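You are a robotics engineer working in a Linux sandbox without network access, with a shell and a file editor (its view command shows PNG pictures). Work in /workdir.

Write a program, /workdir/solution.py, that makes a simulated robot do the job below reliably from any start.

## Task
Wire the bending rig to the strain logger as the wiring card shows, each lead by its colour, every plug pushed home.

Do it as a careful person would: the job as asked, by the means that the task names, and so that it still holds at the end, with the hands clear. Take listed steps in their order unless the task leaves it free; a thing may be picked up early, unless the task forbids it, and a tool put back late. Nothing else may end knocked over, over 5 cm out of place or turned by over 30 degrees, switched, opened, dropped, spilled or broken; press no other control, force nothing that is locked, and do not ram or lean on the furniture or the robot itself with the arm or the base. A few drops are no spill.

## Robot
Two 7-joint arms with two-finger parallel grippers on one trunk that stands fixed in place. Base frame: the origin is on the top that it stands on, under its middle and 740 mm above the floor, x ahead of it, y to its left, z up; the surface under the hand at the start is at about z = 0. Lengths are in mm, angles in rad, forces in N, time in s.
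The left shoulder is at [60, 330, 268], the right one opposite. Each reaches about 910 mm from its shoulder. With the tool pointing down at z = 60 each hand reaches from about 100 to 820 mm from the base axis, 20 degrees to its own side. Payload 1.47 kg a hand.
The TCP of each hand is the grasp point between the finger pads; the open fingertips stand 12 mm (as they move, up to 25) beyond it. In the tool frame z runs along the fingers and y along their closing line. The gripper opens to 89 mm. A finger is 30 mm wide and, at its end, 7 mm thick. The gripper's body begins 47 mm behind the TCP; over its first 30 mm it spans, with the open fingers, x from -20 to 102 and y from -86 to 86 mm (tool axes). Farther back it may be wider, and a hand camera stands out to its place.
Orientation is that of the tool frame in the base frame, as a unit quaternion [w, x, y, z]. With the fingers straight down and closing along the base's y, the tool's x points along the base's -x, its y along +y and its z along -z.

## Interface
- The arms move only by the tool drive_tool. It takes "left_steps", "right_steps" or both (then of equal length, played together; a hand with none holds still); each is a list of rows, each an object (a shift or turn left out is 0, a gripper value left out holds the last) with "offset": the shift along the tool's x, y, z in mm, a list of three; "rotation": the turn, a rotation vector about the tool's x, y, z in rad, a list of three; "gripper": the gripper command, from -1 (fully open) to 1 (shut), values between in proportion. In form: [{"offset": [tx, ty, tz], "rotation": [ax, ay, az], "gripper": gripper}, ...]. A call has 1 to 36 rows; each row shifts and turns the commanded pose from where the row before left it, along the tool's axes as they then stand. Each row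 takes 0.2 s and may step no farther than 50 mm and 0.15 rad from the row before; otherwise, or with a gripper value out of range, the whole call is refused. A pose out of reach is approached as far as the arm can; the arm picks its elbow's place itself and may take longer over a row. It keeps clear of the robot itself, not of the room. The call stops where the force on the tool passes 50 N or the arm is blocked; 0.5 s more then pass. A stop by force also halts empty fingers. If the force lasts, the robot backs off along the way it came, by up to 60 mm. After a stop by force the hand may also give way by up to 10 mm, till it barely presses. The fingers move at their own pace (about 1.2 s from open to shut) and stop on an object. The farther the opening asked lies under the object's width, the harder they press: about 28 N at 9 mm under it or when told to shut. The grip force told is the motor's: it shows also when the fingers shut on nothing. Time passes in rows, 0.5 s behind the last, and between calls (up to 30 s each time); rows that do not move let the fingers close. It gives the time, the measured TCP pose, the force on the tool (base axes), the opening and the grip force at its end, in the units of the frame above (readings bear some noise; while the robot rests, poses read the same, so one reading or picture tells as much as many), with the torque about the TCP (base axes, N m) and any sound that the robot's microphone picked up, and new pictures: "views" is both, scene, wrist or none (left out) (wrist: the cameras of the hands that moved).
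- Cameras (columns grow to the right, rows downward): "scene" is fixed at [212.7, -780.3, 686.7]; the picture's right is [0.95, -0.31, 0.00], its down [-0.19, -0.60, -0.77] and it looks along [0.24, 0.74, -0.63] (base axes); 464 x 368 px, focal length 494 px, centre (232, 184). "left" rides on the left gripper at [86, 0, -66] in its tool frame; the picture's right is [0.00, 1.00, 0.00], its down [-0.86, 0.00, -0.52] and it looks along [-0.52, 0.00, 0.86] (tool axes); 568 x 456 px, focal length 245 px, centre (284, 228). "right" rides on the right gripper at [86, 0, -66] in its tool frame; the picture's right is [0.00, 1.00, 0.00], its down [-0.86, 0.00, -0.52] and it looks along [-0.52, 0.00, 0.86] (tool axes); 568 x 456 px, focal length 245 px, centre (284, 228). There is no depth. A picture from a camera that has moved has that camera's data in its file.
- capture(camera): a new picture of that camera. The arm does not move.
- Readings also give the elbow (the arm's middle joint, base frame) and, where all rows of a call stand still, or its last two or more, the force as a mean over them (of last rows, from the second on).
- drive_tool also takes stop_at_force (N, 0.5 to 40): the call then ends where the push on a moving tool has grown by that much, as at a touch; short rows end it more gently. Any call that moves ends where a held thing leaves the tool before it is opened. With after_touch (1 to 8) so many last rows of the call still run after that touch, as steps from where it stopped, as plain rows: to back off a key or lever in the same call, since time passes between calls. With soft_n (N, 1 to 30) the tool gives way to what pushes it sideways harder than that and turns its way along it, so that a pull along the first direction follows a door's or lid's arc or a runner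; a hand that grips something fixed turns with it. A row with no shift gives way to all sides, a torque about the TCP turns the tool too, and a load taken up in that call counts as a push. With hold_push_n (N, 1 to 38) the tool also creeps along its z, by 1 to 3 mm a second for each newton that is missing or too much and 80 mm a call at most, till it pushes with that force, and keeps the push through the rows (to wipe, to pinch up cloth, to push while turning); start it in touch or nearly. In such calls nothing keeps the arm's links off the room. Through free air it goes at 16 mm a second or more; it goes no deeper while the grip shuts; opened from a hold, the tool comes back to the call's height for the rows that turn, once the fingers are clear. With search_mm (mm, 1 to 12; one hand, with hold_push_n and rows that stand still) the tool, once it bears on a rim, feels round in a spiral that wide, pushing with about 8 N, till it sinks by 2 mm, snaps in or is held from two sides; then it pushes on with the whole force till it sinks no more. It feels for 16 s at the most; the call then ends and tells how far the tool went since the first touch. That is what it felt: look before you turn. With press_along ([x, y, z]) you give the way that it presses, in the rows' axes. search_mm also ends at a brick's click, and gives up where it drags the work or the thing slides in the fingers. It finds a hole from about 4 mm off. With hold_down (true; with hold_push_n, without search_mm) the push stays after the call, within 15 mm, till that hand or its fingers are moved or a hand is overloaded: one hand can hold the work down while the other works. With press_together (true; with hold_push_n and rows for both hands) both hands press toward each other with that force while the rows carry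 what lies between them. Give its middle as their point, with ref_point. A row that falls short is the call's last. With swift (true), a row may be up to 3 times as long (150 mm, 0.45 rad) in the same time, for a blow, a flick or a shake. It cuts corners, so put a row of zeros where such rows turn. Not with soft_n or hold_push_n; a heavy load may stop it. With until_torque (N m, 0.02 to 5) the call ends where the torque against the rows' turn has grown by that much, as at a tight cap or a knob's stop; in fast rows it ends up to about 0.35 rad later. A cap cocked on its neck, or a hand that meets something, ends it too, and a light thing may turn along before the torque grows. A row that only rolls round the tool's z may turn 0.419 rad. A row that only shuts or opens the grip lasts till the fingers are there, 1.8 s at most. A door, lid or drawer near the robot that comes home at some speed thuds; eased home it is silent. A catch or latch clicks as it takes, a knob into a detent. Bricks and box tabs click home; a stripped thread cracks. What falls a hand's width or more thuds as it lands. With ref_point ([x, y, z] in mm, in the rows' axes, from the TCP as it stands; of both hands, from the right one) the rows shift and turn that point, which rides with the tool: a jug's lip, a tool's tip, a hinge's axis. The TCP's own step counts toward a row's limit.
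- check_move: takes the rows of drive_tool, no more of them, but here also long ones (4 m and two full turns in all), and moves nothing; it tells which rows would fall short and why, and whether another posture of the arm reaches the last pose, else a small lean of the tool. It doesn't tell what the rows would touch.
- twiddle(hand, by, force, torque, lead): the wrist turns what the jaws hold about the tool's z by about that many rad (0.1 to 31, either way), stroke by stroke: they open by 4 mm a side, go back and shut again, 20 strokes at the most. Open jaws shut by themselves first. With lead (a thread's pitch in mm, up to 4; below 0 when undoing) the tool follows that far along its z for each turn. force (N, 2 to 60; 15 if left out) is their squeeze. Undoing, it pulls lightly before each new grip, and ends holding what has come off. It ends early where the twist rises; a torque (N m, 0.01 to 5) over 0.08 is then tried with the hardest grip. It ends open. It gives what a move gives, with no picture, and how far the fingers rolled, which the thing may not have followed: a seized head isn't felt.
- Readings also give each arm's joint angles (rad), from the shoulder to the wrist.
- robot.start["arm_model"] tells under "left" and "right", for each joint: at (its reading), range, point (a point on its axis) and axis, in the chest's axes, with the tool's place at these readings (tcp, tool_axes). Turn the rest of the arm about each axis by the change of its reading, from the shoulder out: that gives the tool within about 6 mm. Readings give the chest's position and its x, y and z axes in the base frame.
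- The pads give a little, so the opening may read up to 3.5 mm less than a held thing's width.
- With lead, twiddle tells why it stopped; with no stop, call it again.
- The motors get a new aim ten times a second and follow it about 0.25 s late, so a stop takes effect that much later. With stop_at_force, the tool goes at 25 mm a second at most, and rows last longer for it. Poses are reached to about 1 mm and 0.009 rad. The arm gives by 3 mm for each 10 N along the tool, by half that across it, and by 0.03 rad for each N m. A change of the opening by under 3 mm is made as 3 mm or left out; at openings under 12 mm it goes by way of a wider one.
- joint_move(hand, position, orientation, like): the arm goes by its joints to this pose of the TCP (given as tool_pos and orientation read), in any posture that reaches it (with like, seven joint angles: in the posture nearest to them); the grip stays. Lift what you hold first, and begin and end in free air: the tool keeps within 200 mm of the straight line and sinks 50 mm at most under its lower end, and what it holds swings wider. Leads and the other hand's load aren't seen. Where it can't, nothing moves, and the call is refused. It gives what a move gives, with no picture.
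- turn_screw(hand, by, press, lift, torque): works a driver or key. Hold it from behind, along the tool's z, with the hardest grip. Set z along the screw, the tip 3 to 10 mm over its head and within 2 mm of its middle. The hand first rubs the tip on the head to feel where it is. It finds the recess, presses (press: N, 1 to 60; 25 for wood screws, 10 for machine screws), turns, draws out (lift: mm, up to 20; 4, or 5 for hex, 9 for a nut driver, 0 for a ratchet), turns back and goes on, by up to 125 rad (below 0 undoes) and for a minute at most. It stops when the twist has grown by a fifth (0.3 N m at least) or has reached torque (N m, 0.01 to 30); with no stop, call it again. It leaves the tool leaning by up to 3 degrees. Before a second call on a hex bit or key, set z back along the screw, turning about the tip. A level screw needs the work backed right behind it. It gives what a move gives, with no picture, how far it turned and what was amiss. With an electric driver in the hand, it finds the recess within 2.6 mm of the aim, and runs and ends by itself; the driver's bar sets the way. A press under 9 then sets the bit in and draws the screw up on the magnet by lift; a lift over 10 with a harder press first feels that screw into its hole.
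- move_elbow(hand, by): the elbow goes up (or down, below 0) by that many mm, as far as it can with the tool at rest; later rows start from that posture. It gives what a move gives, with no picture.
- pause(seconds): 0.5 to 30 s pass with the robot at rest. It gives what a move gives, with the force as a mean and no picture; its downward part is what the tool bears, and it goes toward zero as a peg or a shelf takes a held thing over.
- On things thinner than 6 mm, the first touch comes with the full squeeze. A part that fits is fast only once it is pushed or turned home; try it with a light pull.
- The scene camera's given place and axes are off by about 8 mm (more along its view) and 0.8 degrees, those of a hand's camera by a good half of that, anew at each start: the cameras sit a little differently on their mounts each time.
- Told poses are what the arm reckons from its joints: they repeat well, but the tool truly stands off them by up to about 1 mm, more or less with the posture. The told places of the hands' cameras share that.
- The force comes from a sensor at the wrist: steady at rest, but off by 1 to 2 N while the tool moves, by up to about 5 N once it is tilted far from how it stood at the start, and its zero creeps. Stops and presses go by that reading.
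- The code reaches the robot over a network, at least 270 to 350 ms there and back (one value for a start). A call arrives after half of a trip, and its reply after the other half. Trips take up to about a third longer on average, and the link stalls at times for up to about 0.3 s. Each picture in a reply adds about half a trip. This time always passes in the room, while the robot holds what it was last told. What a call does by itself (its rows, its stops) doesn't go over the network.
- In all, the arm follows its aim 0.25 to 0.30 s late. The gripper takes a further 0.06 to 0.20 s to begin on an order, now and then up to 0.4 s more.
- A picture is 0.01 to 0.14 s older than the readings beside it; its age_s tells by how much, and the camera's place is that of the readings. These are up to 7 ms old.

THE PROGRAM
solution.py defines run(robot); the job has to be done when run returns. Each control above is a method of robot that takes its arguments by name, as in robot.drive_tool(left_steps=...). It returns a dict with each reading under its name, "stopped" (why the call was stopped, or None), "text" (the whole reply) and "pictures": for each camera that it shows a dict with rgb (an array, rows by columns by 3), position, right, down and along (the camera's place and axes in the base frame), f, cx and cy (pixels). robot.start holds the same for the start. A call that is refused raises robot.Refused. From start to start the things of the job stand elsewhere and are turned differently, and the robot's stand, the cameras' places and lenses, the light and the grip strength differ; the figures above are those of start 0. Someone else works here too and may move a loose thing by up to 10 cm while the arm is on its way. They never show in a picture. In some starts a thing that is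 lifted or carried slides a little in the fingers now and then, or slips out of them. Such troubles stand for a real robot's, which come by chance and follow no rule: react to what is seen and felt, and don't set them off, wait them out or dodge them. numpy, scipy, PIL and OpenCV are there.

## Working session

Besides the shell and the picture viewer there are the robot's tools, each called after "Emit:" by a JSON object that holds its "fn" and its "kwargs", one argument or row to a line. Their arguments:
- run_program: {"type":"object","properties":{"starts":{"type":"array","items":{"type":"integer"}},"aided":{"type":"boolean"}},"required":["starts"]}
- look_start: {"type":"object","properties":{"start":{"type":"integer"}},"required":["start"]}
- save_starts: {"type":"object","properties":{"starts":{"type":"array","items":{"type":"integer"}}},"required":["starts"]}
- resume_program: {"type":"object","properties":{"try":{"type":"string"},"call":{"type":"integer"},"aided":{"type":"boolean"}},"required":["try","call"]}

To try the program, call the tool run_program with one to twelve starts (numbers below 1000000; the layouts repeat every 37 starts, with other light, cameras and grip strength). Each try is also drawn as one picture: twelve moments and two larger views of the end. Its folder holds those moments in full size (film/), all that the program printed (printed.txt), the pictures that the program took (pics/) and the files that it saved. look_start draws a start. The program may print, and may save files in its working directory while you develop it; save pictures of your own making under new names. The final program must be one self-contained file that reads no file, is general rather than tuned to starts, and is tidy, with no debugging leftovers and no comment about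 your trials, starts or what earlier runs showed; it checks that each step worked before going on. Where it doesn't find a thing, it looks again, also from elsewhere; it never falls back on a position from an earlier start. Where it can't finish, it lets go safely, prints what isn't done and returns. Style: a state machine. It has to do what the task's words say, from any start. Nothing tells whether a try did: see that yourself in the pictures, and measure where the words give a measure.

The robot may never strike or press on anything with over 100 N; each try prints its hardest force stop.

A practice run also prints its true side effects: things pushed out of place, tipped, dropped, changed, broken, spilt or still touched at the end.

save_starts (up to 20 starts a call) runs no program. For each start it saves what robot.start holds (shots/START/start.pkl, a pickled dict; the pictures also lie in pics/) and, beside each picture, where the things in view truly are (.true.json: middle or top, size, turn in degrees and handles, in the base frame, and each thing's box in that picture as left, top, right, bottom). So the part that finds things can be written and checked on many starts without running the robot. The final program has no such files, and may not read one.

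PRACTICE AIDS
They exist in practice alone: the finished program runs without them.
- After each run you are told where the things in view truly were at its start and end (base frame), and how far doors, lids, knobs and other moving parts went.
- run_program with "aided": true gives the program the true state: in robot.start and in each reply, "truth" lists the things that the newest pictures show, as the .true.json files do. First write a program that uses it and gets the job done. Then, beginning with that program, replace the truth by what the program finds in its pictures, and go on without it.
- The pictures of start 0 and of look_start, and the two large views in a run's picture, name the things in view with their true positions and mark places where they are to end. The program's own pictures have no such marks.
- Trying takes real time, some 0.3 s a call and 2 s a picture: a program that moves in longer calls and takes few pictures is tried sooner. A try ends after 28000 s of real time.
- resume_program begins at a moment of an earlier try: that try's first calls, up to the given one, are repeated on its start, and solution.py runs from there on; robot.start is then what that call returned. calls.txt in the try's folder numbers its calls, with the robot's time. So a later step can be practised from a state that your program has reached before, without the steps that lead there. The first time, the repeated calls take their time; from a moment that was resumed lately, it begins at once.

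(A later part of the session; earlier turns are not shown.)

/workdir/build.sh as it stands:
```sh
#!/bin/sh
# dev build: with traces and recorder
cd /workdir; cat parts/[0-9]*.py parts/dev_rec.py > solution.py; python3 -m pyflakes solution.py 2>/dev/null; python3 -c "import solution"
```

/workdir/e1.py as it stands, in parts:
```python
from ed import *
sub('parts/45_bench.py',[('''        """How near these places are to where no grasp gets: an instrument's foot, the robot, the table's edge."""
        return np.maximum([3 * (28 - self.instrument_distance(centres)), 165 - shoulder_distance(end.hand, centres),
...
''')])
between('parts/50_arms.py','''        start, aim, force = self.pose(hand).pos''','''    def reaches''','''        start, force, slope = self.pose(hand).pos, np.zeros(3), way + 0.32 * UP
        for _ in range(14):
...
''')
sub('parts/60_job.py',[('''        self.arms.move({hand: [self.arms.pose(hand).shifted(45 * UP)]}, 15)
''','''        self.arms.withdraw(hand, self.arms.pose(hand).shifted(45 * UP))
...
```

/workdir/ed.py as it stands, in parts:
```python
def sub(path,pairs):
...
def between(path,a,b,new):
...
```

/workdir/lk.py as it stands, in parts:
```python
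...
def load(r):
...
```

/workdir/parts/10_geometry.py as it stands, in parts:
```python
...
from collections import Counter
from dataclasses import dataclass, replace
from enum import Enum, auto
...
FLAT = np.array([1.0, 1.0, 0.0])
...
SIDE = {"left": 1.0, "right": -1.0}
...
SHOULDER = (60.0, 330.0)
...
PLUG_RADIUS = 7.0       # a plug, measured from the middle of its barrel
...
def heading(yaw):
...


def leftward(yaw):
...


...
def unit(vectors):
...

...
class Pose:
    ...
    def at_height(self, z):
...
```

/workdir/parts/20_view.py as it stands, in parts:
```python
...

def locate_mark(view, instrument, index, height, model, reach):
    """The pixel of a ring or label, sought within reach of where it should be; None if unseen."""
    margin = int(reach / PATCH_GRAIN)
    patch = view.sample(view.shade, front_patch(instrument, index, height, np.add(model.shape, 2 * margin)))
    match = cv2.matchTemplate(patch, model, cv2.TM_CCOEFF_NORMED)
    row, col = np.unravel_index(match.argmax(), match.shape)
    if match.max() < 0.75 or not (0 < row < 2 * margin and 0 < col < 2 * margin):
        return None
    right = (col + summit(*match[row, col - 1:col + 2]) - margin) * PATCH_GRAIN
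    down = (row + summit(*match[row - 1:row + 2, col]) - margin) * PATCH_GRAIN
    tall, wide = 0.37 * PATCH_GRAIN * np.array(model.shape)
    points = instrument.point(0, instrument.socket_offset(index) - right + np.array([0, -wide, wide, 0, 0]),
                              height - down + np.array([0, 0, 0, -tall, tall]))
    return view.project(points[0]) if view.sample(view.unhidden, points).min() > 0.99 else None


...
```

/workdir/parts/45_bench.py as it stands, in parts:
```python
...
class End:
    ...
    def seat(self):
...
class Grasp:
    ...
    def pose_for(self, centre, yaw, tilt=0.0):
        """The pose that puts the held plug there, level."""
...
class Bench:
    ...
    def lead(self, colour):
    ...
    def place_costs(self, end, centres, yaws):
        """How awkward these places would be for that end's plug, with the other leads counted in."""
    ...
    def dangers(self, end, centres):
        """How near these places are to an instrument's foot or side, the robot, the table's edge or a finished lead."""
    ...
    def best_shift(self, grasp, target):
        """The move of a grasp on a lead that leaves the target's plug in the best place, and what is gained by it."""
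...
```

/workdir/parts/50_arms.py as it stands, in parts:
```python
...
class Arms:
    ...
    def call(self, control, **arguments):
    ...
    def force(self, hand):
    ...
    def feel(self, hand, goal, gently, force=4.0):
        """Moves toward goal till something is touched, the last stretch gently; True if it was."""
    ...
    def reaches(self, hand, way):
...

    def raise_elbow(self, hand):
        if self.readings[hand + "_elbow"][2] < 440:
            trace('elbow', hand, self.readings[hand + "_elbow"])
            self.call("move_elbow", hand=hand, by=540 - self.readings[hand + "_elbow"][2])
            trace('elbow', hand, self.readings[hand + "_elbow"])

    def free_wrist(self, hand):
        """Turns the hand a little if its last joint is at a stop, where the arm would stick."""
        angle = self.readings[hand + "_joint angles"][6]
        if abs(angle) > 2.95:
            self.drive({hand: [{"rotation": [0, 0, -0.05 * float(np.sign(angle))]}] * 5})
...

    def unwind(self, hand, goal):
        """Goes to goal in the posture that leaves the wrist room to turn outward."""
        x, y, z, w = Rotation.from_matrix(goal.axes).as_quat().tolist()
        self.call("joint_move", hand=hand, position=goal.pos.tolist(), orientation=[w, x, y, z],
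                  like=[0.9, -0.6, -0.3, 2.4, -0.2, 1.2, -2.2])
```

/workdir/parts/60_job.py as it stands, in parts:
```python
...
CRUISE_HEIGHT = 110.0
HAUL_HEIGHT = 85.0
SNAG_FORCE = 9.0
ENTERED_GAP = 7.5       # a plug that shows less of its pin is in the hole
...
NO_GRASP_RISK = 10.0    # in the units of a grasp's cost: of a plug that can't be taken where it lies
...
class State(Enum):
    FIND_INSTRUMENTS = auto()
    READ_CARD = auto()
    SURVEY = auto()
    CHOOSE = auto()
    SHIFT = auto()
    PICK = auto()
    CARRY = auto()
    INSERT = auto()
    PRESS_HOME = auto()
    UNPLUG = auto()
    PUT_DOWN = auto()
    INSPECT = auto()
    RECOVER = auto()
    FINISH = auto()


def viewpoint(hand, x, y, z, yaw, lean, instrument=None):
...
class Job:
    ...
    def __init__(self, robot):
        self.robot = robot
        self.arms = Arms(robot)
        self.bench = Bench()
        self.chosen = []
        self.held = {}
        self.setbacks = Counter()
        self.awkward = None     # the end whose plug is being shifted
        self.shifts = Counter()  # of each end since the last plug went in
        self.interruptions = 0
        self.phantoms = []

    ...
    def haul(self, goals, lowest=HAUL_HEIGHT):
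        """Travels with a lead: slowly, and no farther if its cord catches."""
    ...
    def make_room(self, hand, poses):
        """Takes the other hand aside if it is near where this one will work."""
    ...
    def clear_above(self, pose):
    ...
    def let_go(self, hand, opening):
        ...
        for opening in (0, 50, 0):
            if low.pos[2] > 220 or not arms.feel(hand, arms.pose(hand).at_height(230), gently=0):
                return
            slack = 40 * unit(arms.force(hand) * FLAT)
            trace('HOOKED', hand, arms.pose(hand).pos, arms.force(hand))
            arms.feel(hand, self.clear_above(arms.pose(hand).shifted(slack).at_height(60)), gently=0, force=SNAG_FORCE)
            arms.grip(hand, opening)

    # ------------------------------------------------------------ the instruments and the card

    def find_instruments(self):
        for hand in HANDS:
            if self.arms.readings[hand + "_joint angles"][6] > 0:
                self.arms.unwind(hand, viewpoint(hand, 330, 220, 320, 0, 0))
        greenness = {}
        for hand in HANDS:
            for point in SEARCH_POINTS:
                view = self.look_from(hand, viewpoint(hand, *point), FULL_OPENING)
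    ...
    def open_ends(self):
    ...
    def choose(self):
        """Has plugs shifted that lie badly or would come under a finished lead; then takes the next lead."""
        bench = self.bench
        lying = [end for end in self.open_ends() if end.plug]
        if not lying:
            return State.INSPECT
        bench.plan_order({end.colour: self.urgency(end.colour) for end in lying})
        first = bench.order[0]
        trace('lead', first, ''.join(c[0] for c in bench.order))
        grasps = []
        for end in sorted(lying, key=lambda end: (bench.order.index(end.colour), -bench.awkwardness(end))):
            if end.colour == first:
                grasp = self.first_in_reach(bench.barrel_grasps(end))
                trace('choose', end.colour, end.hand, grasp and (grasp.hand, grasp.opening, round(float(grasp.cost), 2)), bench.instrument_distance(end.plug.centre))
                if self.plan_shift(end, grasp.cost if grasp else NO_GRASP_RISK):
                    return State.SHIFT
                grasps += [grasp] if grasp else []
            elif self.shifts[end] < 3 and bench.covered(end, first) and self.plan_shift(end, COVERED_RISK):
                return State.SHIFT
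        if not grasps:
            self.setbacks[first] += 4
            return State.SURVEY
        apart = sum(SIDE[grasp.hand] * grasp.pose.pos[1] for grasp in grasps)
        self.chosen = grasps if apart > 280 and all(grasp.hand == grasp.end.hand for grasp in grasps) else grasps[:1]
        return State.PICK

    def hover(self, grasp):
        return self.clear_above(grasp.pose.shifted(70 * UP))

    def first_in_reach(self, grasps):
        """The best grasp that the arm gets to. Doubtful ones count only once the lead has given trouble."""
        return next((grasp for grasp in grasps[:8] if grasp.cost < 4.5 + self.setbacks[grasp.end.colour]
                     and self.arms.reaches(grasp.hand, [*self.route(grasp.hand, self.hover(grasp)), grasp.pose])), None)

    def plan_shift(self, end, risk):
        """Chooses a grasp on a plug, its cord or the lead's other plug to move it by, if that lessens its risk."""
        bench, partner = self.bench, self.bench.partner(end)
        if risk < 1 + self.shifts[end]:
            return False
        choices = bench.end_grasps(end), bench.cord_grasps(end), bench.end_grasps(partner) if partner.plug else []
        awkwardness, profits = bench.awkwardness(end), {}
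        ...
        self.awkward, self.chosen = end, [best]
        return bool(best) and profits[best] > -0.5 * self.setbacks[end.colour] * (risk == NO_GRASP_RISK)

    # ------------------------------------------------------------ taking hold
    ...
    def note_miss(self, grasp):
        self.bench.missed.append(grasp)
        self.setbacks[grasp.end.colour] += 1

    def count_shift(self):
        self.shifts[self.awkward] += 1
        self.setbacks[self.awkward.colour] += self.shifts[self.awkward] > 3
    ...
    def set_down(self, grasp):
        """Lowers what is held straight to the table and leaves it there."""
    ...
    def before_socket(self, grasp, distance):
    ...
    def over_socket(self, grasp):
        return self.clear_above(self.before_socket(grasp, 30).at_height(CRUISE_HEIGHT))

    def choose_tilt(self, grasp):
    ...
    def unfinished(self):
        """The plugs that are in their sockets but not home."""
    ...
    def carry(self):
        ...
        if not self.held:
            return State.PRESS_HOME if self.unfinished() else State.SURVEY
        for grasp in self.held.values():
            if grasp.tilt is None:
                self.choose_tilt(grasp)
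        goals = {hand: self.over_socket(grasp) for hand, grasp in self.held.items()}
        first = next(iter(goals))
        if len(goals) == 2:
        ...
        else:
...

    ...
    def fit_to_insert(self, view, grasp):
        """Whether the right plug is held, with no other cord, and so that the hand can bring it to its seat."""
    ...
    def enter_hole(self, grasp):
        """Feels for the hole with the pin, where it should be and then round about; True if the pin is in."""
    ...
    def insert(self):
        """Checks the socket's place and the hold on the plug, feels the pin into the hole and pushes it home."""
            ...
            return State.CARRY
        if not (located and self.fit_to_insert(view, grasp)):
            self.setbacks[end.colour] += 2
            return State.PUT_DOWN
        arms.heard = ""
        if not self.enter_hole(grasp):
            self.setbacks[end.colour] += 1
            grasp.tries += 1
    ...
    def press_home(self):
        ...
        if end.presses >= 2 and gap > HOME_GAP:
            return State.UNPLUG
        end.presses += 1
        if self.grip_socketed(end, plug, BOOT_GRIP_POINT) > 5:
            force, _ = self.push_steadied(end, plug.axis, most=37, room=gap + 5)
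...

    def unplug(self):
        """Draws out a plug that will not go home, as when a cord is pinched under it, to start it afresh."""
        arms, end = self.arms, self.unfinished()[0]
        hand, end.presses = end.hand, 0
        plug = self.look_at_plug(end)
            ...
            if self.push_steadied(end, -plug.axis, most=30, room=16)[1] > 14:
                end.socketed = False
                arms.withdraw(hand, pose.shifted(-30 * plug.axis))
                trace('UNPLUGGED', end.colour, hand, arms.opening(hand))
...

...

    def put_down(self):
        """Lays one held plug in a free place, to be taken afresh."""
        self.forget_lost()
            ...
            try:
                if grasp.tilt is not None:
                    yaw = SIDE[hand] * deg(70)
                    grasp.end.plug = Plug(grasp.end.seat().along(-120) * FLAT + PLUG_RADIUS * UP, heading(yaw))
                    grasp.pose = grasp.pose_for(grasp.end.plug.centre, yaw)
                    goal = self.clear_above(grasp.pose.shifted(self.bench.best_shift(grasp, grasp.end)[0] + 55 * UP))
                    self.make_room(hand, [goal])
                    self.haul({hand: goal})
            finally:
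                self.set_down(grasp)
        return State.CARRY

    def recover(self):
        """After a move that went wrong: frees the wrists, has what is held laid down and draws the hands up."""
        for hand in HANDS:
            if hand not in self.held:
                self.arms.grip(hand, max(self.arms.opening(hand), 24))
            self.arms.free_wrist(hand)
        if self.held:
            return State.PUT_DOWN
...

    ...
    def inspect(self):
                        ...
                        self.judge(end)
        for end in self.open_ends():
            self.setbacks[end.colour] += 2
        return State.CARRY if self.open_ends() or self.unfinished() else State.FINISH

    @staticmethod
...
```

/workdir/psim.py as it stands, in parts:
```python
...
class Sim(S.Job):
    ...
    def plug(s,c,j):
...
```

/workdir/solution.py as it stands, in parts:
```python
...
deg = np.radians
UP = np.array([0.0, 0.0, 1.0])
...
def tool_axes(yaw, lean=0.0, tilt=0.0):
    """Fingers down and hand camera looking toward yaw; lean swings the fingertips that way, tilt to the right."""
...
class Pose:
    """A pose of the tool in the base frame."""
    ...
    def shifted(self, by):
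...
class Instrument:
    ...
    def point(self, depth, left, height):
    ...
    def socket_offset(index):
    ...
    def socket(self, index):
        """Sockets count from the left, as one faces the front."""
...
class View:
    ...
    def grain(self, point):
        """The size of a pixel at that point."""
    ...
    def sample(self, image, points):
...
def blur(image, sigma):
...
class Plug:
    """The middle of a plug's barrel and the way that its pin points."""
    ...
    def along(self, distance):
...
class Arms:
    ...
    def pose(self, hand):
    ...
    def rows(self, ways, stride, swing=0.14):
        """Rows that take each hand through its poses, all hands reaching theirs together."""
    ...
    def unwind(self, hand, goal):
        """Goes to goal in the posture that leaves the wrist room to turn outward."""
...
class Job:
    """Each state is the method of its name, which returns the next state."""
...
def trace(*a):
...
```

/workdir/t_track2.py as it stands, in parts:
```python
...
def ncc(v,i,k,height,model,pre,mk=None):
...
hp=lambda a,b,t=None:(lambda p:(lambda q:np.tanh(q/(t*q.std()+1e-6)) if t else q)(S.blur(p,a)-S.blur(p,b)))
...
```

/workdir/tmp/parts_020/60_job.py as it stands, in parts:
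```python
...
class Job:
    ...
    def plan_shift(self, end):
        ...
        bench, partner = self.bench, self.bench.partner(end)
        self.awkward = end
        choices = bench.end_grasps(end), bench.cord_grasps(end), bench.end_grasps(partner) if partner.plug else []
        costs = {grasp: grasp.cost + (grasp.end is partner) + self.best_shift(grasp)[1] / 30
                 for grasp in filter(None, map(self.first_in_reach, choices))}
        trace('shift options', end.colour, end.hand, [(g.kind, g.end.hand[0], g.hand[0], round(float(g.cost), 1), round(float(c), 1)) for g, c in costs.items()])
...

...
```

```bash
cd /workdir && cat >> t_track2.py <<'EOF'
radius = np.hypot(*np.indices((77, 77)) - 38) * .25; ring = ((radius > 2.5) & (radius < 7)).astype(np.float32)
for name,pre in dict(raw=lambda p:p,h2_8=hp(2,8),h1_10=hp(1,10)).items():
    R=[];Fa=[]
    for s,h,k,nm,v,i in V:
        for j in range(6):
            pts=i.point(0,i.socket_offset(j)+np.array([0,-7,7,0,0]),40+np.array([0,0,0,-7,7])); m=S.blur(ring,.8*v.grain(i.socket(j))/.25)
            if v.sample(v.unhidden,pts).min()>.99:
                R.append(ncc(v,i,j,40,m,pre)); i2=S.replace(i,place=i.place+[np.random.choice([-25,25,0]),np.random.choice([-22,22]),0]); Fa.append(ncc(v,i2,j,40,m,pre)[0])
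    R=np.array(R); print('ring',name,len(R),'ncc',(100*np.percentile(R[:,0],[0,2,10,25,50])).round(),'off>1.5',(np.hypot(R[:,1],R[:,2])>1.5).sum(),'rms',np.sqrt(np.mean(np.minimum(R[:,1:]**2,2),0)).round(2).tolist(),R[:,1:].mean(0).round(2).tolist(),'false',(100*np.percentile(Fa,[50,90,99,100])).round())
EOF
python3 t_track2.py | tail -3
cat > tmp/x_stuck.py <<'EOF'

def run(robot):
    job=Job(robot); arms=job.arms; h='left'; p=arms.pose(h)
    def say(*a): print(*a,arms.pose(h).pos.round(),np.round(arms.readings[h+'_joint angles'],2))
    say('start')
    C={'up':p.shifted(40*UP),'+x':p.shifted(np.array([40,0,20])),'-x':p.shifted(np.array([-40,0,20])),'+y':p.shifted(np.array([0,40,20])),'-y':p.shifted(np.array([0,-40,20]))}
    for l in (-20,0,40): C['lean%d'%l]=Pose(p.pos+20*UP,tool_axes(p.yaw,deg(l)))
    for t in (-20,20): C['tilt%d'%t]=Pose(p.pos+20*UP,tool_axes(p.yaw,0,deg(t)))
    C['yaw']=Pose(p.pos+20*UP,tool_axes(p.yaw+1,0))
    for n,q in C.items():
        print(n,robot.check_move(left_steps=arms.rows({h:[q]},500,1.5)[h])['text'][:190])
    try:
        arms.unwind(h,Pose(p.pos+150*UP,tool_axes(0.,0.))); say(arms.readings['text'][:300])
    except robot.Refused as e: print('refused',e)
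EOF
cat parts/[0-9]*.py tmp/x_stuck.py parts/dev_rec.py > solution.py
```

```text
ring raw 320 ncc [68. 83. 90. 95. 97.] off>1.5 0 rms [0.29, 0.25] [0.08, 0.01] false [40. 60. 74. 76.]
ring h2_8 320 ncc [71. 88. 93. 94. 96.] off>1.5 1 rms [0.3, 0.26] [0.09, 0.09] false [ 30.  45.  68. 100.]
ring h1_10 320 ncc [70. 88. 93. 94. 95.] off>1.5 1 rms [0.3, 0.26] [0.09, 0.09] false [ 31.  46.  69. 100.]
```

Emit:
{"fn": "resume_program", "kwargs": {
  "try": "029_start44",
  "call": 99
}}

```text
start 44: the program ran to its end; ended at 187 s after 12 calls; force stops 1, the hardest at 50 N; side effects: bl yellow a is still touched; picture: runs/031_start44/film.png
truly, at the start (base frame, mm): green lead middle [302.0, -45.0, 4.0]; green plug middle [409.0, 184.0, 7.0], turned 133.0 degrees; green plug middle [269.0, -305.0, 7.0], turned -5.0 degrees; red lead middle [253.0, 125.0, 3.0]; red plug middle [273.0, 389.0, 7.0], turned -4.0 degrees; red plug middle [233.0, -139.0, 7.0], turned -14.0 degrees; yellow lead middle [424.0, -60.0, 3.0]; yellow plug middle [481.0, 197.0, 7.0], turned 160.0 degrees; yellow plug middle [395.0, -323.0, 7.0], turned -6.0 degrees; blue lead middle [313.0, 94.0, 3.0]; blue plug middle [317.0, 359.0, 7.0], turned -1.0 degrees; blue plug middle [305.0, -170.0, 7.0], turned 179.0 degrees; white lead middle [434.0, 155.0, 3.0]; white plug middle [496.0, 413.0, 7.0], turned 167.0 degrees; white plug middle [373.0, -103.0, 7.0], turned 167.0 degrees; orange lead middle [213.0, -16.0, 3.0]
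truly, at the end (base frame, mm): green lead middle [301.0, -45.0, 4.0]; green plug middle [407.0, 187.0, 7.0], turned -47.0 degrees; green plug middle [267.0, -305.0, 7.0], turned 174.0 degrees; red lead middle [253.0, 125.0, 3.0]; red plug middle [273.0, 389.0, 7.0], turned -4.0 degrees; red plug middle [233.0, -139.0, 7.0], turned -4.0 degrees; yellow lead middle [275.0, -205.0, 5.0]; yellow plug middle [264.0, 54.0, 7.0], turned 6.0 degrees; yellow plug middle [202.0, -450.0, 7.0], turned 149.0 degrees; blue lead middle [309.0, 95.0, 3.0]; blue plug middle [317.0, 359.0, 7.0], turned -1.0 degrees; blue plug middle [287.0, -169.0, 7.0], turned 178.0 degrees; white lead middle [434.0, 155.0, 3.0]; white plug middle [496.0, 413.0, 7.0], turned -13.0 degrees; white plug middle [371.0, -102.0, 7.0], turned 164.0 degrees; orange lead middle [213.0, -16.0, 3.0]
start [253.  49.  65.] [ 3.06  0.55 -1.63  2.88  1.05  0.2  -3.05]
up left hand would fall short: row 1 (row 1: joint 1, 7 at its end (1 is at the shoulder); short by 39.0 mm and 0.0 rad; another posture of the arm reaches the last pose)
+x every row is in reach
-x left hand would fall short: row 1 (row 1: joint 1, 7 at its end (1 is at the shoulder); short by 44.0 mm and 0.0 rad; another posture of the arm reaches the last pose)
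+y left hand would fall short: row 1 (row 1: joint 1, 7 at its end (1 is at the shoulder); short by 44.0 mm and 0.0 rad; another posture of the arm reaches the last pose)
-y every row is in reach
lean-20 every row is in reach
lean0 every row is in reach
lean40 left hand would fall short: row 1 (row 1: joint 1, 7 at its end (1 is at the shoulder); short by 19.0 mm and 0.262 rad; another posture of the arm reaches the last pose)
tilt-20 every row is in reach
tilt20 left hand would fall short: row 1 (row 1: joint 1, 7 at its end (1 is at the shoulder); short by 20.0 mm and 0.541 rad; another posture of the arm reaches the last pose)
yaw every row is in reach
time: 186.7
left_tool_pos: [238.9, 49.8, 34.9]
left_orientation: [0.116, 0.037, 0.992, -0.038]
left_ft_force: [-0.7, 0.4, 0.7]
left_wrist_torque: [0.01, -0.08, 0.02]
left_finger_gap: 20.4
left_finger_force: 0.2
left_joint angles: [2.862, 0.461, -1.513, 2.815, 1.004, 0.298, -2.796]
left_elbow: [-53.1 [239.  50.  35.] [ 2.9  0.5 -1.5  2.8  1.   0.3 -2.8]
```

```bash
cd /workdir; python3 - <<'EOF'
import glob,pickle,numpy as np
from lk import load
np.set_printoptions(precision=1,suppress=True,linewidth=200)
for r in sorted(glob.glob('runs/029_*')+glob.glob('runs/027_*')):
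    L=load(r); s=r[5:].ljust(16)
    for h in ('left','right'):
        s+=' | %s'%np.array(L[0][2][h+'_joint angles'])
        P=[np.array(x[2][h+'_joint angles']) for x in L if x[0]=='capture' and x[1]['camera']==h and abs(x[2][h+'_tool_pos'][2]-285)<2 and abs(x[2][h+'_tool_pos'][0]-370)<2]
        P=np.array(P); s+=' j1 %.1f..%.1f j7 %.1f..%.1f'%(P[:,0].min(),P[:,0].max(),P[:,6].min(),P[:,6].max())
    print(s,[ (x[1]['hand'][0],np.array(x[2].get(x[1]['hand']+'_joint angles',0))) for x in L if x[0]=='joint_move'])
EOF
```

```text
Traceback (most recent call last):
  File "<stdin>", line 8, in <module>
KeyError: 'left_tool_pos'
```

```bash
cd /workdir && python3 - <<'EOF'
import glob,pickle,numpy as np
from lk import load
np.set_printoptions(precision=1,suppress=True,linewidth=200)
for r in sorted(glob.glob('runs/029_*')+glob.glob('runs/027_*')):
    L=load(r); s=r[5:].ljust(16)
    for h in ('left','right'):
        s+=' | %s'%np.array(L[0][2][h+'_joint angles'])[[0,1,2,4,6]]
        D=[x[2] for x in L if h+'_tool_pos' in x[2]]
        P=np.array([x[h+'_joint angles'] for x in D if abs(x[h+'_tool_pos'][2]-285)<3 and abs(x[h+'_tool_pos'][0]-370)<3])
        s+=' j1 %.1f..%.1f j7 %.1f..%.1f'%(P[:,0].min(),P[:,0].max(),P[:,6].min(),P[:,6].max())
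    print(s,[ (x[1]['hand'][0],np.array(x[2].get(x[1]['hand']+'_joint angles',0))) for x in L if x[0]=='joint_move'])
EOF
```

```text
027_start13      | [ 0.7 -0.3 -0.1 -0.  -2.5] j1 0.3..2.2 j7 -2.8..-1.8 | [ 1.1 -0.6 -0.4 -0.2 -2.4] j1 0.0..2.1 j7 -2.9..-1.9 []
027_start17      | [ 1.1 -0.5 -0.4 -0.2 -2.4] j1 -0.4..0.8 j7 -3.0..-2.7 | [ 1.  -0.4 -0.4 -0.1 -2.4] j1 0.7..1.5 j7 -2.7..-2.4 []
027_start18      | [ 0.7 -0.3 -0.  -0.  -2.5] j1 -1.8..0.3 j7 -2.9..-1.9 | [ 1.3 -0.8 -0.7 -0.5 -2.4] j1 -1.9..1.4 j7 -2.5..-0.1 []
027_start19      | [ 1.3 -0.7 -0.8 -0.5 -2.4] j1 0.5..2.0 j7 -2.8..-2.0 | [ 1.  -0.4 -0.3 -0.1 -2.4] j1 0.3..1.9 j7 -2.8..-2.1 []
027_start20      | [ 0.9 -0.4 -0.3 -0.1 -2.5] j1 0.2..2.0 j7 -2.9..-2.0 | [ 1.1 -0.5 -0.4 -0.2 -2.4] j1 -0.0..0.8 j7 -2.9..-2.7 []
027_start21      | [ 0.7 -0.2 -0.  -0.  -2.5] j1 -1.9..0.1 j7 -2.9..-2.3 | [ 1.1 -0.7 -0.4 -0.3 -2.4] j1 0.7..1.6 j7 -2.7..-2.4 []
027_start22      | [ 1.4 -0.8 -0.8 -0.5 -2.4] j1 -0.6..1.5 j7 -3.1..-2.5 | [ 0.8 -0.3 -0.2 -0.  -2.5] j1 0.3..1.1 j7 -2.8..-2.6 []
027_start23      | [ 0.7 -0.3 -0.2 -0.1 -2.7] j1 -0.2..2.2 j7 -2.9..-1.7 | [ 1.1 -0.5 -0.4 -0.2 -2.4] j1 0.4..1.6 j7 -2.8..-2.3 []
027_start24      | [ 1.1 -0.5 -0.4 -0.2 -2.4] j1 -0.1..0.7 j7 -2.9..-2.7 | [ 1.1 -0.5 -0.4 -0.2 -2.4] j1 0.2..2.0 j7 -2.8..-2.0 []
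027_start5       | [ 1.5 -0.3 -0.9 -0.3 -2.5] j1 0.1..2.3 j7 -2.9..-1.7 | [ 1.4 -0.5 -0.9 -0.4 -2.4] j1 0.5..1.2 j7 -2.8..-2.6 []
029_start370002  | [ 0.9 -0.4 -0.2 -0.1 -2.5] j1 -0.2..0.7 j7 -2.9..-2.7 | [ 1.4 -0.5 -0.8 -0.4 -2.4] j1 0.0..2.1 j7 -2.9..-1.9 []
029_start37023   | [ 0.9 -0.5 -0.3 -0.1 -2.5] j1 0.2..2.2 j7 -2.8..-1.7 | [ 1.1 -0.6 -0.4 -0.2 -2.4] j1 0.7..2.0 j7 -2.7..-1.9 []
029_start41      | [ 0.9 -0.3 -0.2 -0.1 -2.5] j1 -2.0..0.5 j7 -2.9..-2.1 | [ 1.6 -0.7 -0.9 -0.6 -2.4] j1 0.5..2.1 j7 -2.8..-1.8 []
029_start44      | [ 1.4 -0.8 -0.8 -0.5 -2.3] j1 1.6..1.6 j7 -2.4..-2.4 | [ 1.  -0.3 -0.3 -0.1 -2.4] j1 0.5..1.2 j7 -2.8..-1.9 []
029_start47      | [ 1.2 -0.5 -0.5 -0.2 -2.4] j1 0.1..2.4 j7 -2.9..-1.6 | [ 1.1 -0.5 -0.4 -0.2 -2.4] j1 -0.2..2.1 j7 -2.9..-1.8 []
029_start50      | [ 0.7 -0.3 -0.1 -0.  -2.5] j1 0.6..1.9 j7 -2.8..-2.1 | [ 1.3 -0.7 -0.7 -0.5 -2.4] j1 0.2..2.4 j7 -2.9..-1.6 []
029_start555006  | [ 0.4  0.1  0.3 -0.  -2.4] j1 -1.8..-1.4 j7 -2.5..-2.3 | [ 1.3 -0.8 -0.7 -0.5 -2.4] j1 0.9..1.7 j7 -2.7..-2.3 []
029_start59      | [ 0.6 -0.5 -0.3 -0.1 -2.7] j1 0.2..2.2 j7 -2.8..-1.8 | [ 1.1 -0.5 -0.4 -0.2 -2.4] j1 0.5..1.5 j7 -2.8..-2.4 []
029_start63      | [ 1.1 -0.5 -0.4 -0.2 -2.4] j1 -0.1..2.0 j7 -2.9..-2.0 | [ 1.1 -0.5 -0.4 -0.2 -2.4] j1 -0.1..1.9 j7 -2.9..-2.1 []
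029_start740009  | [ 1.3 -0.7 -0.8 -0.4 -2.4] j1 0.6..1.7 j7 -2.8..-2.3 | [ 0.9 -0.3 -0.3 -0.1 -2.4] j1 0.1..2.0 j7 -2.9..-1.9 []
029_start74025   | [ 0.7 -0.4 -0.3 -0.1 -2.7] j1 -0.1..1.3 j7 -2.9..-2.6 | [ 1.  -0.4 -0.3 -0.1 -2.4] j1 -0.4..2.0 j7 -3.0..-1.9 []
029_start925011  | [ 0.7 -0.3 -0.1 -0.  -2.5] j1 0.2..1.0 j7 -2.8..-2.6 | [ 1.1 -0.4 -0.4 -0.2 -2.4] j1 0.5..1.6 j7 -2.8..-2.4 []
```

```bash
cd /workdir && cat > tmp/e32.py <<'EOF'
from ed import *
A='parts/50_arms.py'; J='parts/60_job.py'; B='parts/45_bench.py'; V='parts/20_view.py'
sub(V,[('''    match = cv2.matchTemplate(patch, model, cv2.TM_CCOEFF_NORMED)
''','''    match = cv2.matchTemplate(strokes(patch), strokes(model), cv2.TM_CCOEFF_NORMED)
'''),
('match.max() < 0.75 or','match.max() < 0.7 or'),
('''def locate_mark(''','''def strokes(patch):
    """The print on a glossy front, without the broad reflections."""
    return blur(patch, 2) - blur(patch, 8)


def locate_mark('''),
])
between(A,'    def raise_elbow','    def unwind','''    def raise_elbow(self, hand):
        if self.readings[hand + "_elbow"][2] < 490:
            trace('elbow', hand, self.readings[hand + "_elbow"])
            self.call("move_elbow", hand=hand, by=555 - self.readings[hand + "_elbow"][2])

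    def at_stop(self, hand):
        """Whether one of the joints that turn about their link is at the end of its range."""
        return np.abs(self.readings[hand + "_joint angles"][::2]).max() > 2.95

''')
sub(J,[('''    PUT_DOWN = auto()
''','''    HOIST = auto()
    PUT_DOWN = auto()
'''),
('''SNAG_FORCE = 9.0''','''HOIST_HEIGHT = 570.0    # a lead that is held this high hangs free
SNAG_FORCE = 9.0'''),
('''        self.awkward = None     # the end whose plug is being shifted
''','''        self.awkward = None     # the end whose plug is to be shifted or unplugged
'''),
('''            self.arms.free_wrist(hand)
''','''            if self.arms.at_stop(hand):
                self.work_free(hand)
'''),
('''    # ------------------------------------------------------------ the instruments and the card
''','''    def work_free(self, hand):
        """Takes an arm that has stuck at a joint's stop a little way to where it can rise again."""
        pose = self.arms.pose(hand)
        outward = 40 * unit(pose.pos * FLAT - [SHOULDER[0], SIDE[hand] * SHOULDER[1], 0])
        for turned, shift in itertools.product(deg([0, 25, -25]), (0, outward)):
            goal = self.clear_above(Pose(pose.pos + shift + 20 * UP, tool_axes(pose.yaw + turned)))
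            if self.arms.reaches(hand, [goal, goal.shifted(60 * UP)]):
                self.arms.feel(hand, goal, gently=0, force=SNAG_FORCE)
                trace('worked free', hand, turned, shift, self.arms.readings[hand + "_joint angles"])
                return

    # ------------------------------------------------------------ the instruments and the card
'''),
('grasp.cost < 4.5 + self.setbacks[grasp.end.colour]','grasp.cost < max(self.setbacks[grasp.end.colour] - 5, 4.5)'),
('''        return bool(best) and profits[best] > -0.5 * self.setbacks[end.colour] * (risk == NO_GRASP_RISK)
''','''        return bool(best) and profits[best] > min(10 - self.setbacks[end.colour], 0) * (risk == NO_GRASP_RISK)
'''),
('''                self.setbacks[grasp.end.colour] += 1
                self.let_go(hand, 26)
''','''                self.setbacks[grasp.end.colour] += 1
                grasp.end.plug = None
                self.let_go(hand, 26)
'''),
('''            return State.PRESS_HOME if self.unfinished() else State.SURVEY
        for grasp in self.held.values():
''','''            return State.PRESS_HOME if self.unfinished() else State.SURVEY
        for grasp in self.held.values():
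            partner = self.bench.partner(grasp.end)
            if not (partner.socketed or partner.plug):
                return State.HOIST
'''),
('''        return self.clear_above(self.before_socket(grasp, 30).at_height(CRUISE_HEIGHT))
''','''        """Where a held plug waits and is looked at; on every other try nearer the instrument's middle."""
        instrument = grasp.end.instrument
        aside = -55 * (grasp.tries % 2) * np.sign(instrument.socket_offset(grasp.end.socket)) * leftward(instrument.yaw)
        return self.clear_above(self.before_socket(grasp, 30).shifted(aside).at_height(CRUISE_HEIGHT))
'''),
('''        if not (located and self.fit_to_insert(view, grasp)):
''','''        if not self.fit_to_insert(view, grasp):
'''),
('''        if not self.enter_hole(grasp):
''','''        if not (located and self.enter_hole(grasp)):
'''),
('''            return State.UNPLUG
        end.presses += 1
''','''            self.awkward = end
            return State.UNPLUG
        end.presses += 1
'''),
('''        """Draws out a plug that will not go home, as when a cord is pinched under it, to start it afresh."""
        arms, end = self.arms, self.unfinished()[0]
''','''        """Draws a plug out again: one that will not go home, or one whose lead's other plug is out of reach."""
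        arms, end = self.arms, self.awkward
'''),
('''                end.socketed = False
''','''                end.socketed = end.home = False
'''),
('''                return State.PUT_DOWN
        self.let_go(hand, 24)
''','''                return State.PUT_DOWN if self.bench.partner(end).socketed else State.HOIST
        self.let_go(hand, 24)
'''),
('''            try:
                if grasp.tilt is not None:
                    yaw = SIDE[hand] * deg(70)
                    grasp.end.plug = Plug(grasp.end.seat().along(-120) * FLAT + PLUG_RADIUS * UP, heading(yaw))
                    grasp.pose = grasp.pose_for(grasp.end.plug.centre, yaw)
                    goal = self.clear_above(grasp.pose.shifted(self.bench.best_shift(grasp, grasp.end)[0] + 55 * UP))
                    self.make_room(hand, [goal])
                    self.haul({hand: goal})
            finally:
                self.set_down(grasp)
        return State.CARRY
''','''            try:
                if grasp.tilt is not None:
                    self.haul_to_free_place(grasp, grasp.end.seat().along(-120))
            finally:
                self.set_down(grasp)
        return State.CARRY

    def haul_to_free_place(self, grasp, near):
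        """Brings a held plug over the best place about that point, with its pin toward the hand's side."""
        yaw = SIDE[grasp.hand] * deg(75)
        grasp.end.plug = Plug(near * FLAT + PLUG_RADIUS * UP, heading(yaw))
        grasp.pose = grasp.pose_for(grasp.end.plug.centre, yaw)
        goal = self.clear_above(grasp.pose.shifted(self.bench.best_shift(grasp, grasp.end)[0] + 55 * UP))
        self.make_room(grasp.hand, [goal])
        self.haul({grasp.hand: goal})
'''),
('''    def put_down(self):
''','''    def hoist(self):
        """Lifts a lead by one plug till the other hangs clear of all that it lay among, and lays it out afresh."""
        hand, grasp = next(iter(self.held.items()))
        grasp.end, far = sorted(self.bench.lead(grasp.end.colour), key=lambda end: end.hand != hand)
        self.setbacks[far.colour] += 2
        far.plug, side = None, SIDE[hand]
        spots = np.array([(x, -side * 50, PLUG_RADIUS) for x in range(140, 281, 10)])
        x = spots[np.argmin(self.bench.place_costs(far, spots, np.full(len(spots), -side * np.pi / 2))
                            + self.bench.dangers(far, spots)), 0]
        top = viewpoint(hand, x, 50, HOIST_HEIGHT, 90, 0)
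        self.make_room(hand, [top])
        with suppress(Interrupted):
            self.haul({hand: top})
        trace('PIC hoisted', hand, self.arms.pose(hand).pos, self.arms.force(hand), self.arms.call("capture", camera="scene") and '')
        self.haul_to_free_place(grasp, np.array([290, side * 430, 0]))
        self.set_down(grasp)
        return State.CARRY

    def put_down(self):
'''),
('''        for end in self.open_ends():
            self.setbacks[end.colour] += 2
        return State.CARRY if self.open_ends() or self.unfinished() else State.FINISH
''','''        if self.unfinished():
            return State.PRESS_HOME
        return self.after_setback(self.open_ends()[0].colour) if self.open_ends() else State.FINISH
'''),
])
between(J,'''        if not grasps:
            self.setbacks[first] += 4''','''        apart = sum(''','''        untaken = [end for end in bench.lead(first) if not end.socketed and end not in (grasp.end for grasp in grasps)]
        if not grasps or untaken and self.setbacks[first] < 3:
            return self.after_setback(first)
        for end in untaken:
            end.plug = None     # its lead is hoisted by the other plug
''')
sub(J,[('''    def hover(self''','''    def after_setback(self, colour):
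        """A plug of that lead can't be had. It is sought again; then the other plug is drawn out to hoist it by."""
        self.setbacks[colour] += 3
        self.awkward = next((end for end in self.bench.lead(colour) if end.socketed), None)
        return State.UNPLUG if self.awkward and 6 <= self.setbacks[colour] <= 15 else State.SURVEY

    def hover(self''')])
sub('parts/10_geometry.py',[('from dataclasses','from contextlib import suppress\nfrom dataclasses')])
EOF
python3 - <<'EOF'
import sys; sys.path.insert(0,'/workdir'); exec(open('/workdir/tmp/e32.py').read())
EOF
./build.sh && python3 lint.py solution.py; python3 sh2.py 029_start50 | cut -c1-170; cat runs/029_start74025/calls.txt | sed -n 376,386p | cut -c1-150
```

```text
undefined {}
unused []
unknown attr set()
68 Y sh yellow l via ends l 1.0 [-52, -38] [(300,108,93),(337,-417,-85)] -> [(249,71,97),(338,-438,-88)]
87 Y sh yellow r via ends r 1.0 [-53, -11] [(249,71,97),(338,-438,-88)] -> [(249,71,98),(288,-451,-90)]
112 Y sh green l via ends l 1.0 [-33, 7] [(241,130,87),(230,-396,-91)] -> [(207,137,89),(231,-388,-91)]
131 PICK yellow l 0.0 [(251,70,97),(288,-450,-90)]
137 PICK yellow r 0.0 [(251,70,97),(288,-450,-90)]
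207 B sh blue r via ends r 1.51 [7, -23] [(221,215,87),(215,-312,-91)] -> [(221,193,88),(222,-334,-90)]
227 B sh blue r via ends l 1.11 [19, 14] [(221,193,88),(222,-334,-90)] -> [(241,205,87),(221,-321,-88)]
245 PICK blue l 0.0 [(241,205,87),(221,-321,-88)]
282 B sh blue r via ends r 1.46 [-12, 113] [(220,-335,-87)] -> [(191,-252,-116)]
428 B sh blue r via cord r 7.41 [42, 73] [(189,-257,-112)] -> [(238,-195,-107)]
465 B sh blue r via ends r 5.74 [-5, -44] [(237,-196,-109)] -> [(235,-241,-104)]
482 PICK blue r 1.98 [(235,-241,-104)]
520 W sh white r via ends l 1.0 [-23, 25] [(284,242,86),(265,-283,-99)] -> [(263,268,87),(273,-259,-93)]
539 G sh green l via ends r 1.28 [-10, -94] [(196,173,69),(244,-305,-111)] -> [(181,117,90),(235,-400,-102)]
559 G sh green l via ends r 1.0 [-2, -24] [(181,117,90),(235,-400,-102)] -> [(182,96,95),(234,-425,-98)]
583 G sh white l via ends l 1.0 [-16, -18] [(262,268,87),(274,-260,-91)] -> [(246,251,89),(272,-275,-93)]
600 PICK green r 0.0 [(180,96,96),(234,-425,-97)]
646 G sh green l via ends l 8.89 [43, 48] [(178,104,94)] -> [(220,148,82)]
663 PICK green l 0.0 [(220,148,82)]
697 PICK white l 0.21 [(246,252,90),(271,-274,-93)]
703 PICK white r 0.0 [(246,252,90),(271,-274,-93)]
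757 O sh orange r via cord r 2.58 [121, 88] [(170,156,79),(153,-371,-90)] -> [(161,190,69),(189,-257,-112)]
778 O sh orange r via cord r 2.5 [-170, 123] [(161,190,69),(189,-257,-112)] -> [(108,233,156),(129,-141,-49)]
800 O sh orange l via cord l 2.34 [40, -124] [(108,233,156),(129,-141,-49)] -> [(199,162,111),(121,-161,-56)]
824 O sh orange l via cord l 2.42 [-170, 0] [(199,162,111),(121,-161,-56)] -> [(322,460,-99),(226,73,-108)]
854 R sh red r via ends l 1.37 [-14, 129] [(212,290,76),(87,-219,-95)] -> [(201,418,74),(112,-100,-100)]
878 R sh red l via ends l 1.36 [34, 0] [(201,418,74),(112,-100,-100)] -> [(235,418,72),(114,-92,-99)]
901 PICK red r 0.0 [(235,418,72),(114,-92,-99)]
907 PICK red l 0.0 [(235,418,72),(114,-92,-99)]
962 O sh orange r via cord l 2.76 [-76, 85] [(225,342,157),(263,187,-121)] -> [(214,350,-174),(257,251,-84)]
983 O sh orange l via cord l 2.1 [43, -9] [(214,350,-174),(257,251,-84)] -> [(257,341,-171),(255,251,-89)]
1001 PICK orange r 0.0 [(257,341,-171),(255,251,-89)]
1031 PICK orange l 0.1 [(171,147,79)]
376 703.2 s drive_tool
377 703.5 s capture
378 704.1 s capture
379 705.2 s check_move
380 705.8 s check_move
381 708.7 s drive_tool
382 709.0 s capture
383 710.3 s drive_tool
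384 715.6 s drive_tool
385 716.7 s drive_tool
386 718.3 s drive_tool
```

```bash
cd /workdir && ls && wc -l parts/*.py
```

```text
ana.py
ba1.py
build.sh
dset.py
e1.py
e2.py
e3.py
e4.py
ed.py
exlib.py
ik.py
lg.sh
lint.py
lk.py
mkexp.py
mont.py
parts
pics
psim.py
pushes.py
pv.py
rod.py
runs
sh2.py
shifts.py
shots
solution.py
start0
summ.py
t_card.py
t_det.py
t_feel.py
t_foul.py
t_held.py
t_held2.py
t_held3.py
t_held4.py
t_insp.py
t_plan.py
t_prof.py
t_search.py
t_search2.py
t_show.py
t_track.py
t_track2.py
t_unload.py
tmp
top.py
   181 parts/10_geometry.py
   271 parts/20_view.py
   247 parts/30_plugs.py
    93 parts/40_card.py
   360 parts/45_bench.py
   133 parts/50_arms.py
   756 parts/60_job.py
    24 parts/dev_col.py
    49 parts/dev_collect.py
    26 parts/dev_ins.py
    17 parts/dev_ins2.py
    22 parts/dev_reach.py
    43 parts/dev_rec.py
    27 parts/dev_wig.py
  2249 total
```

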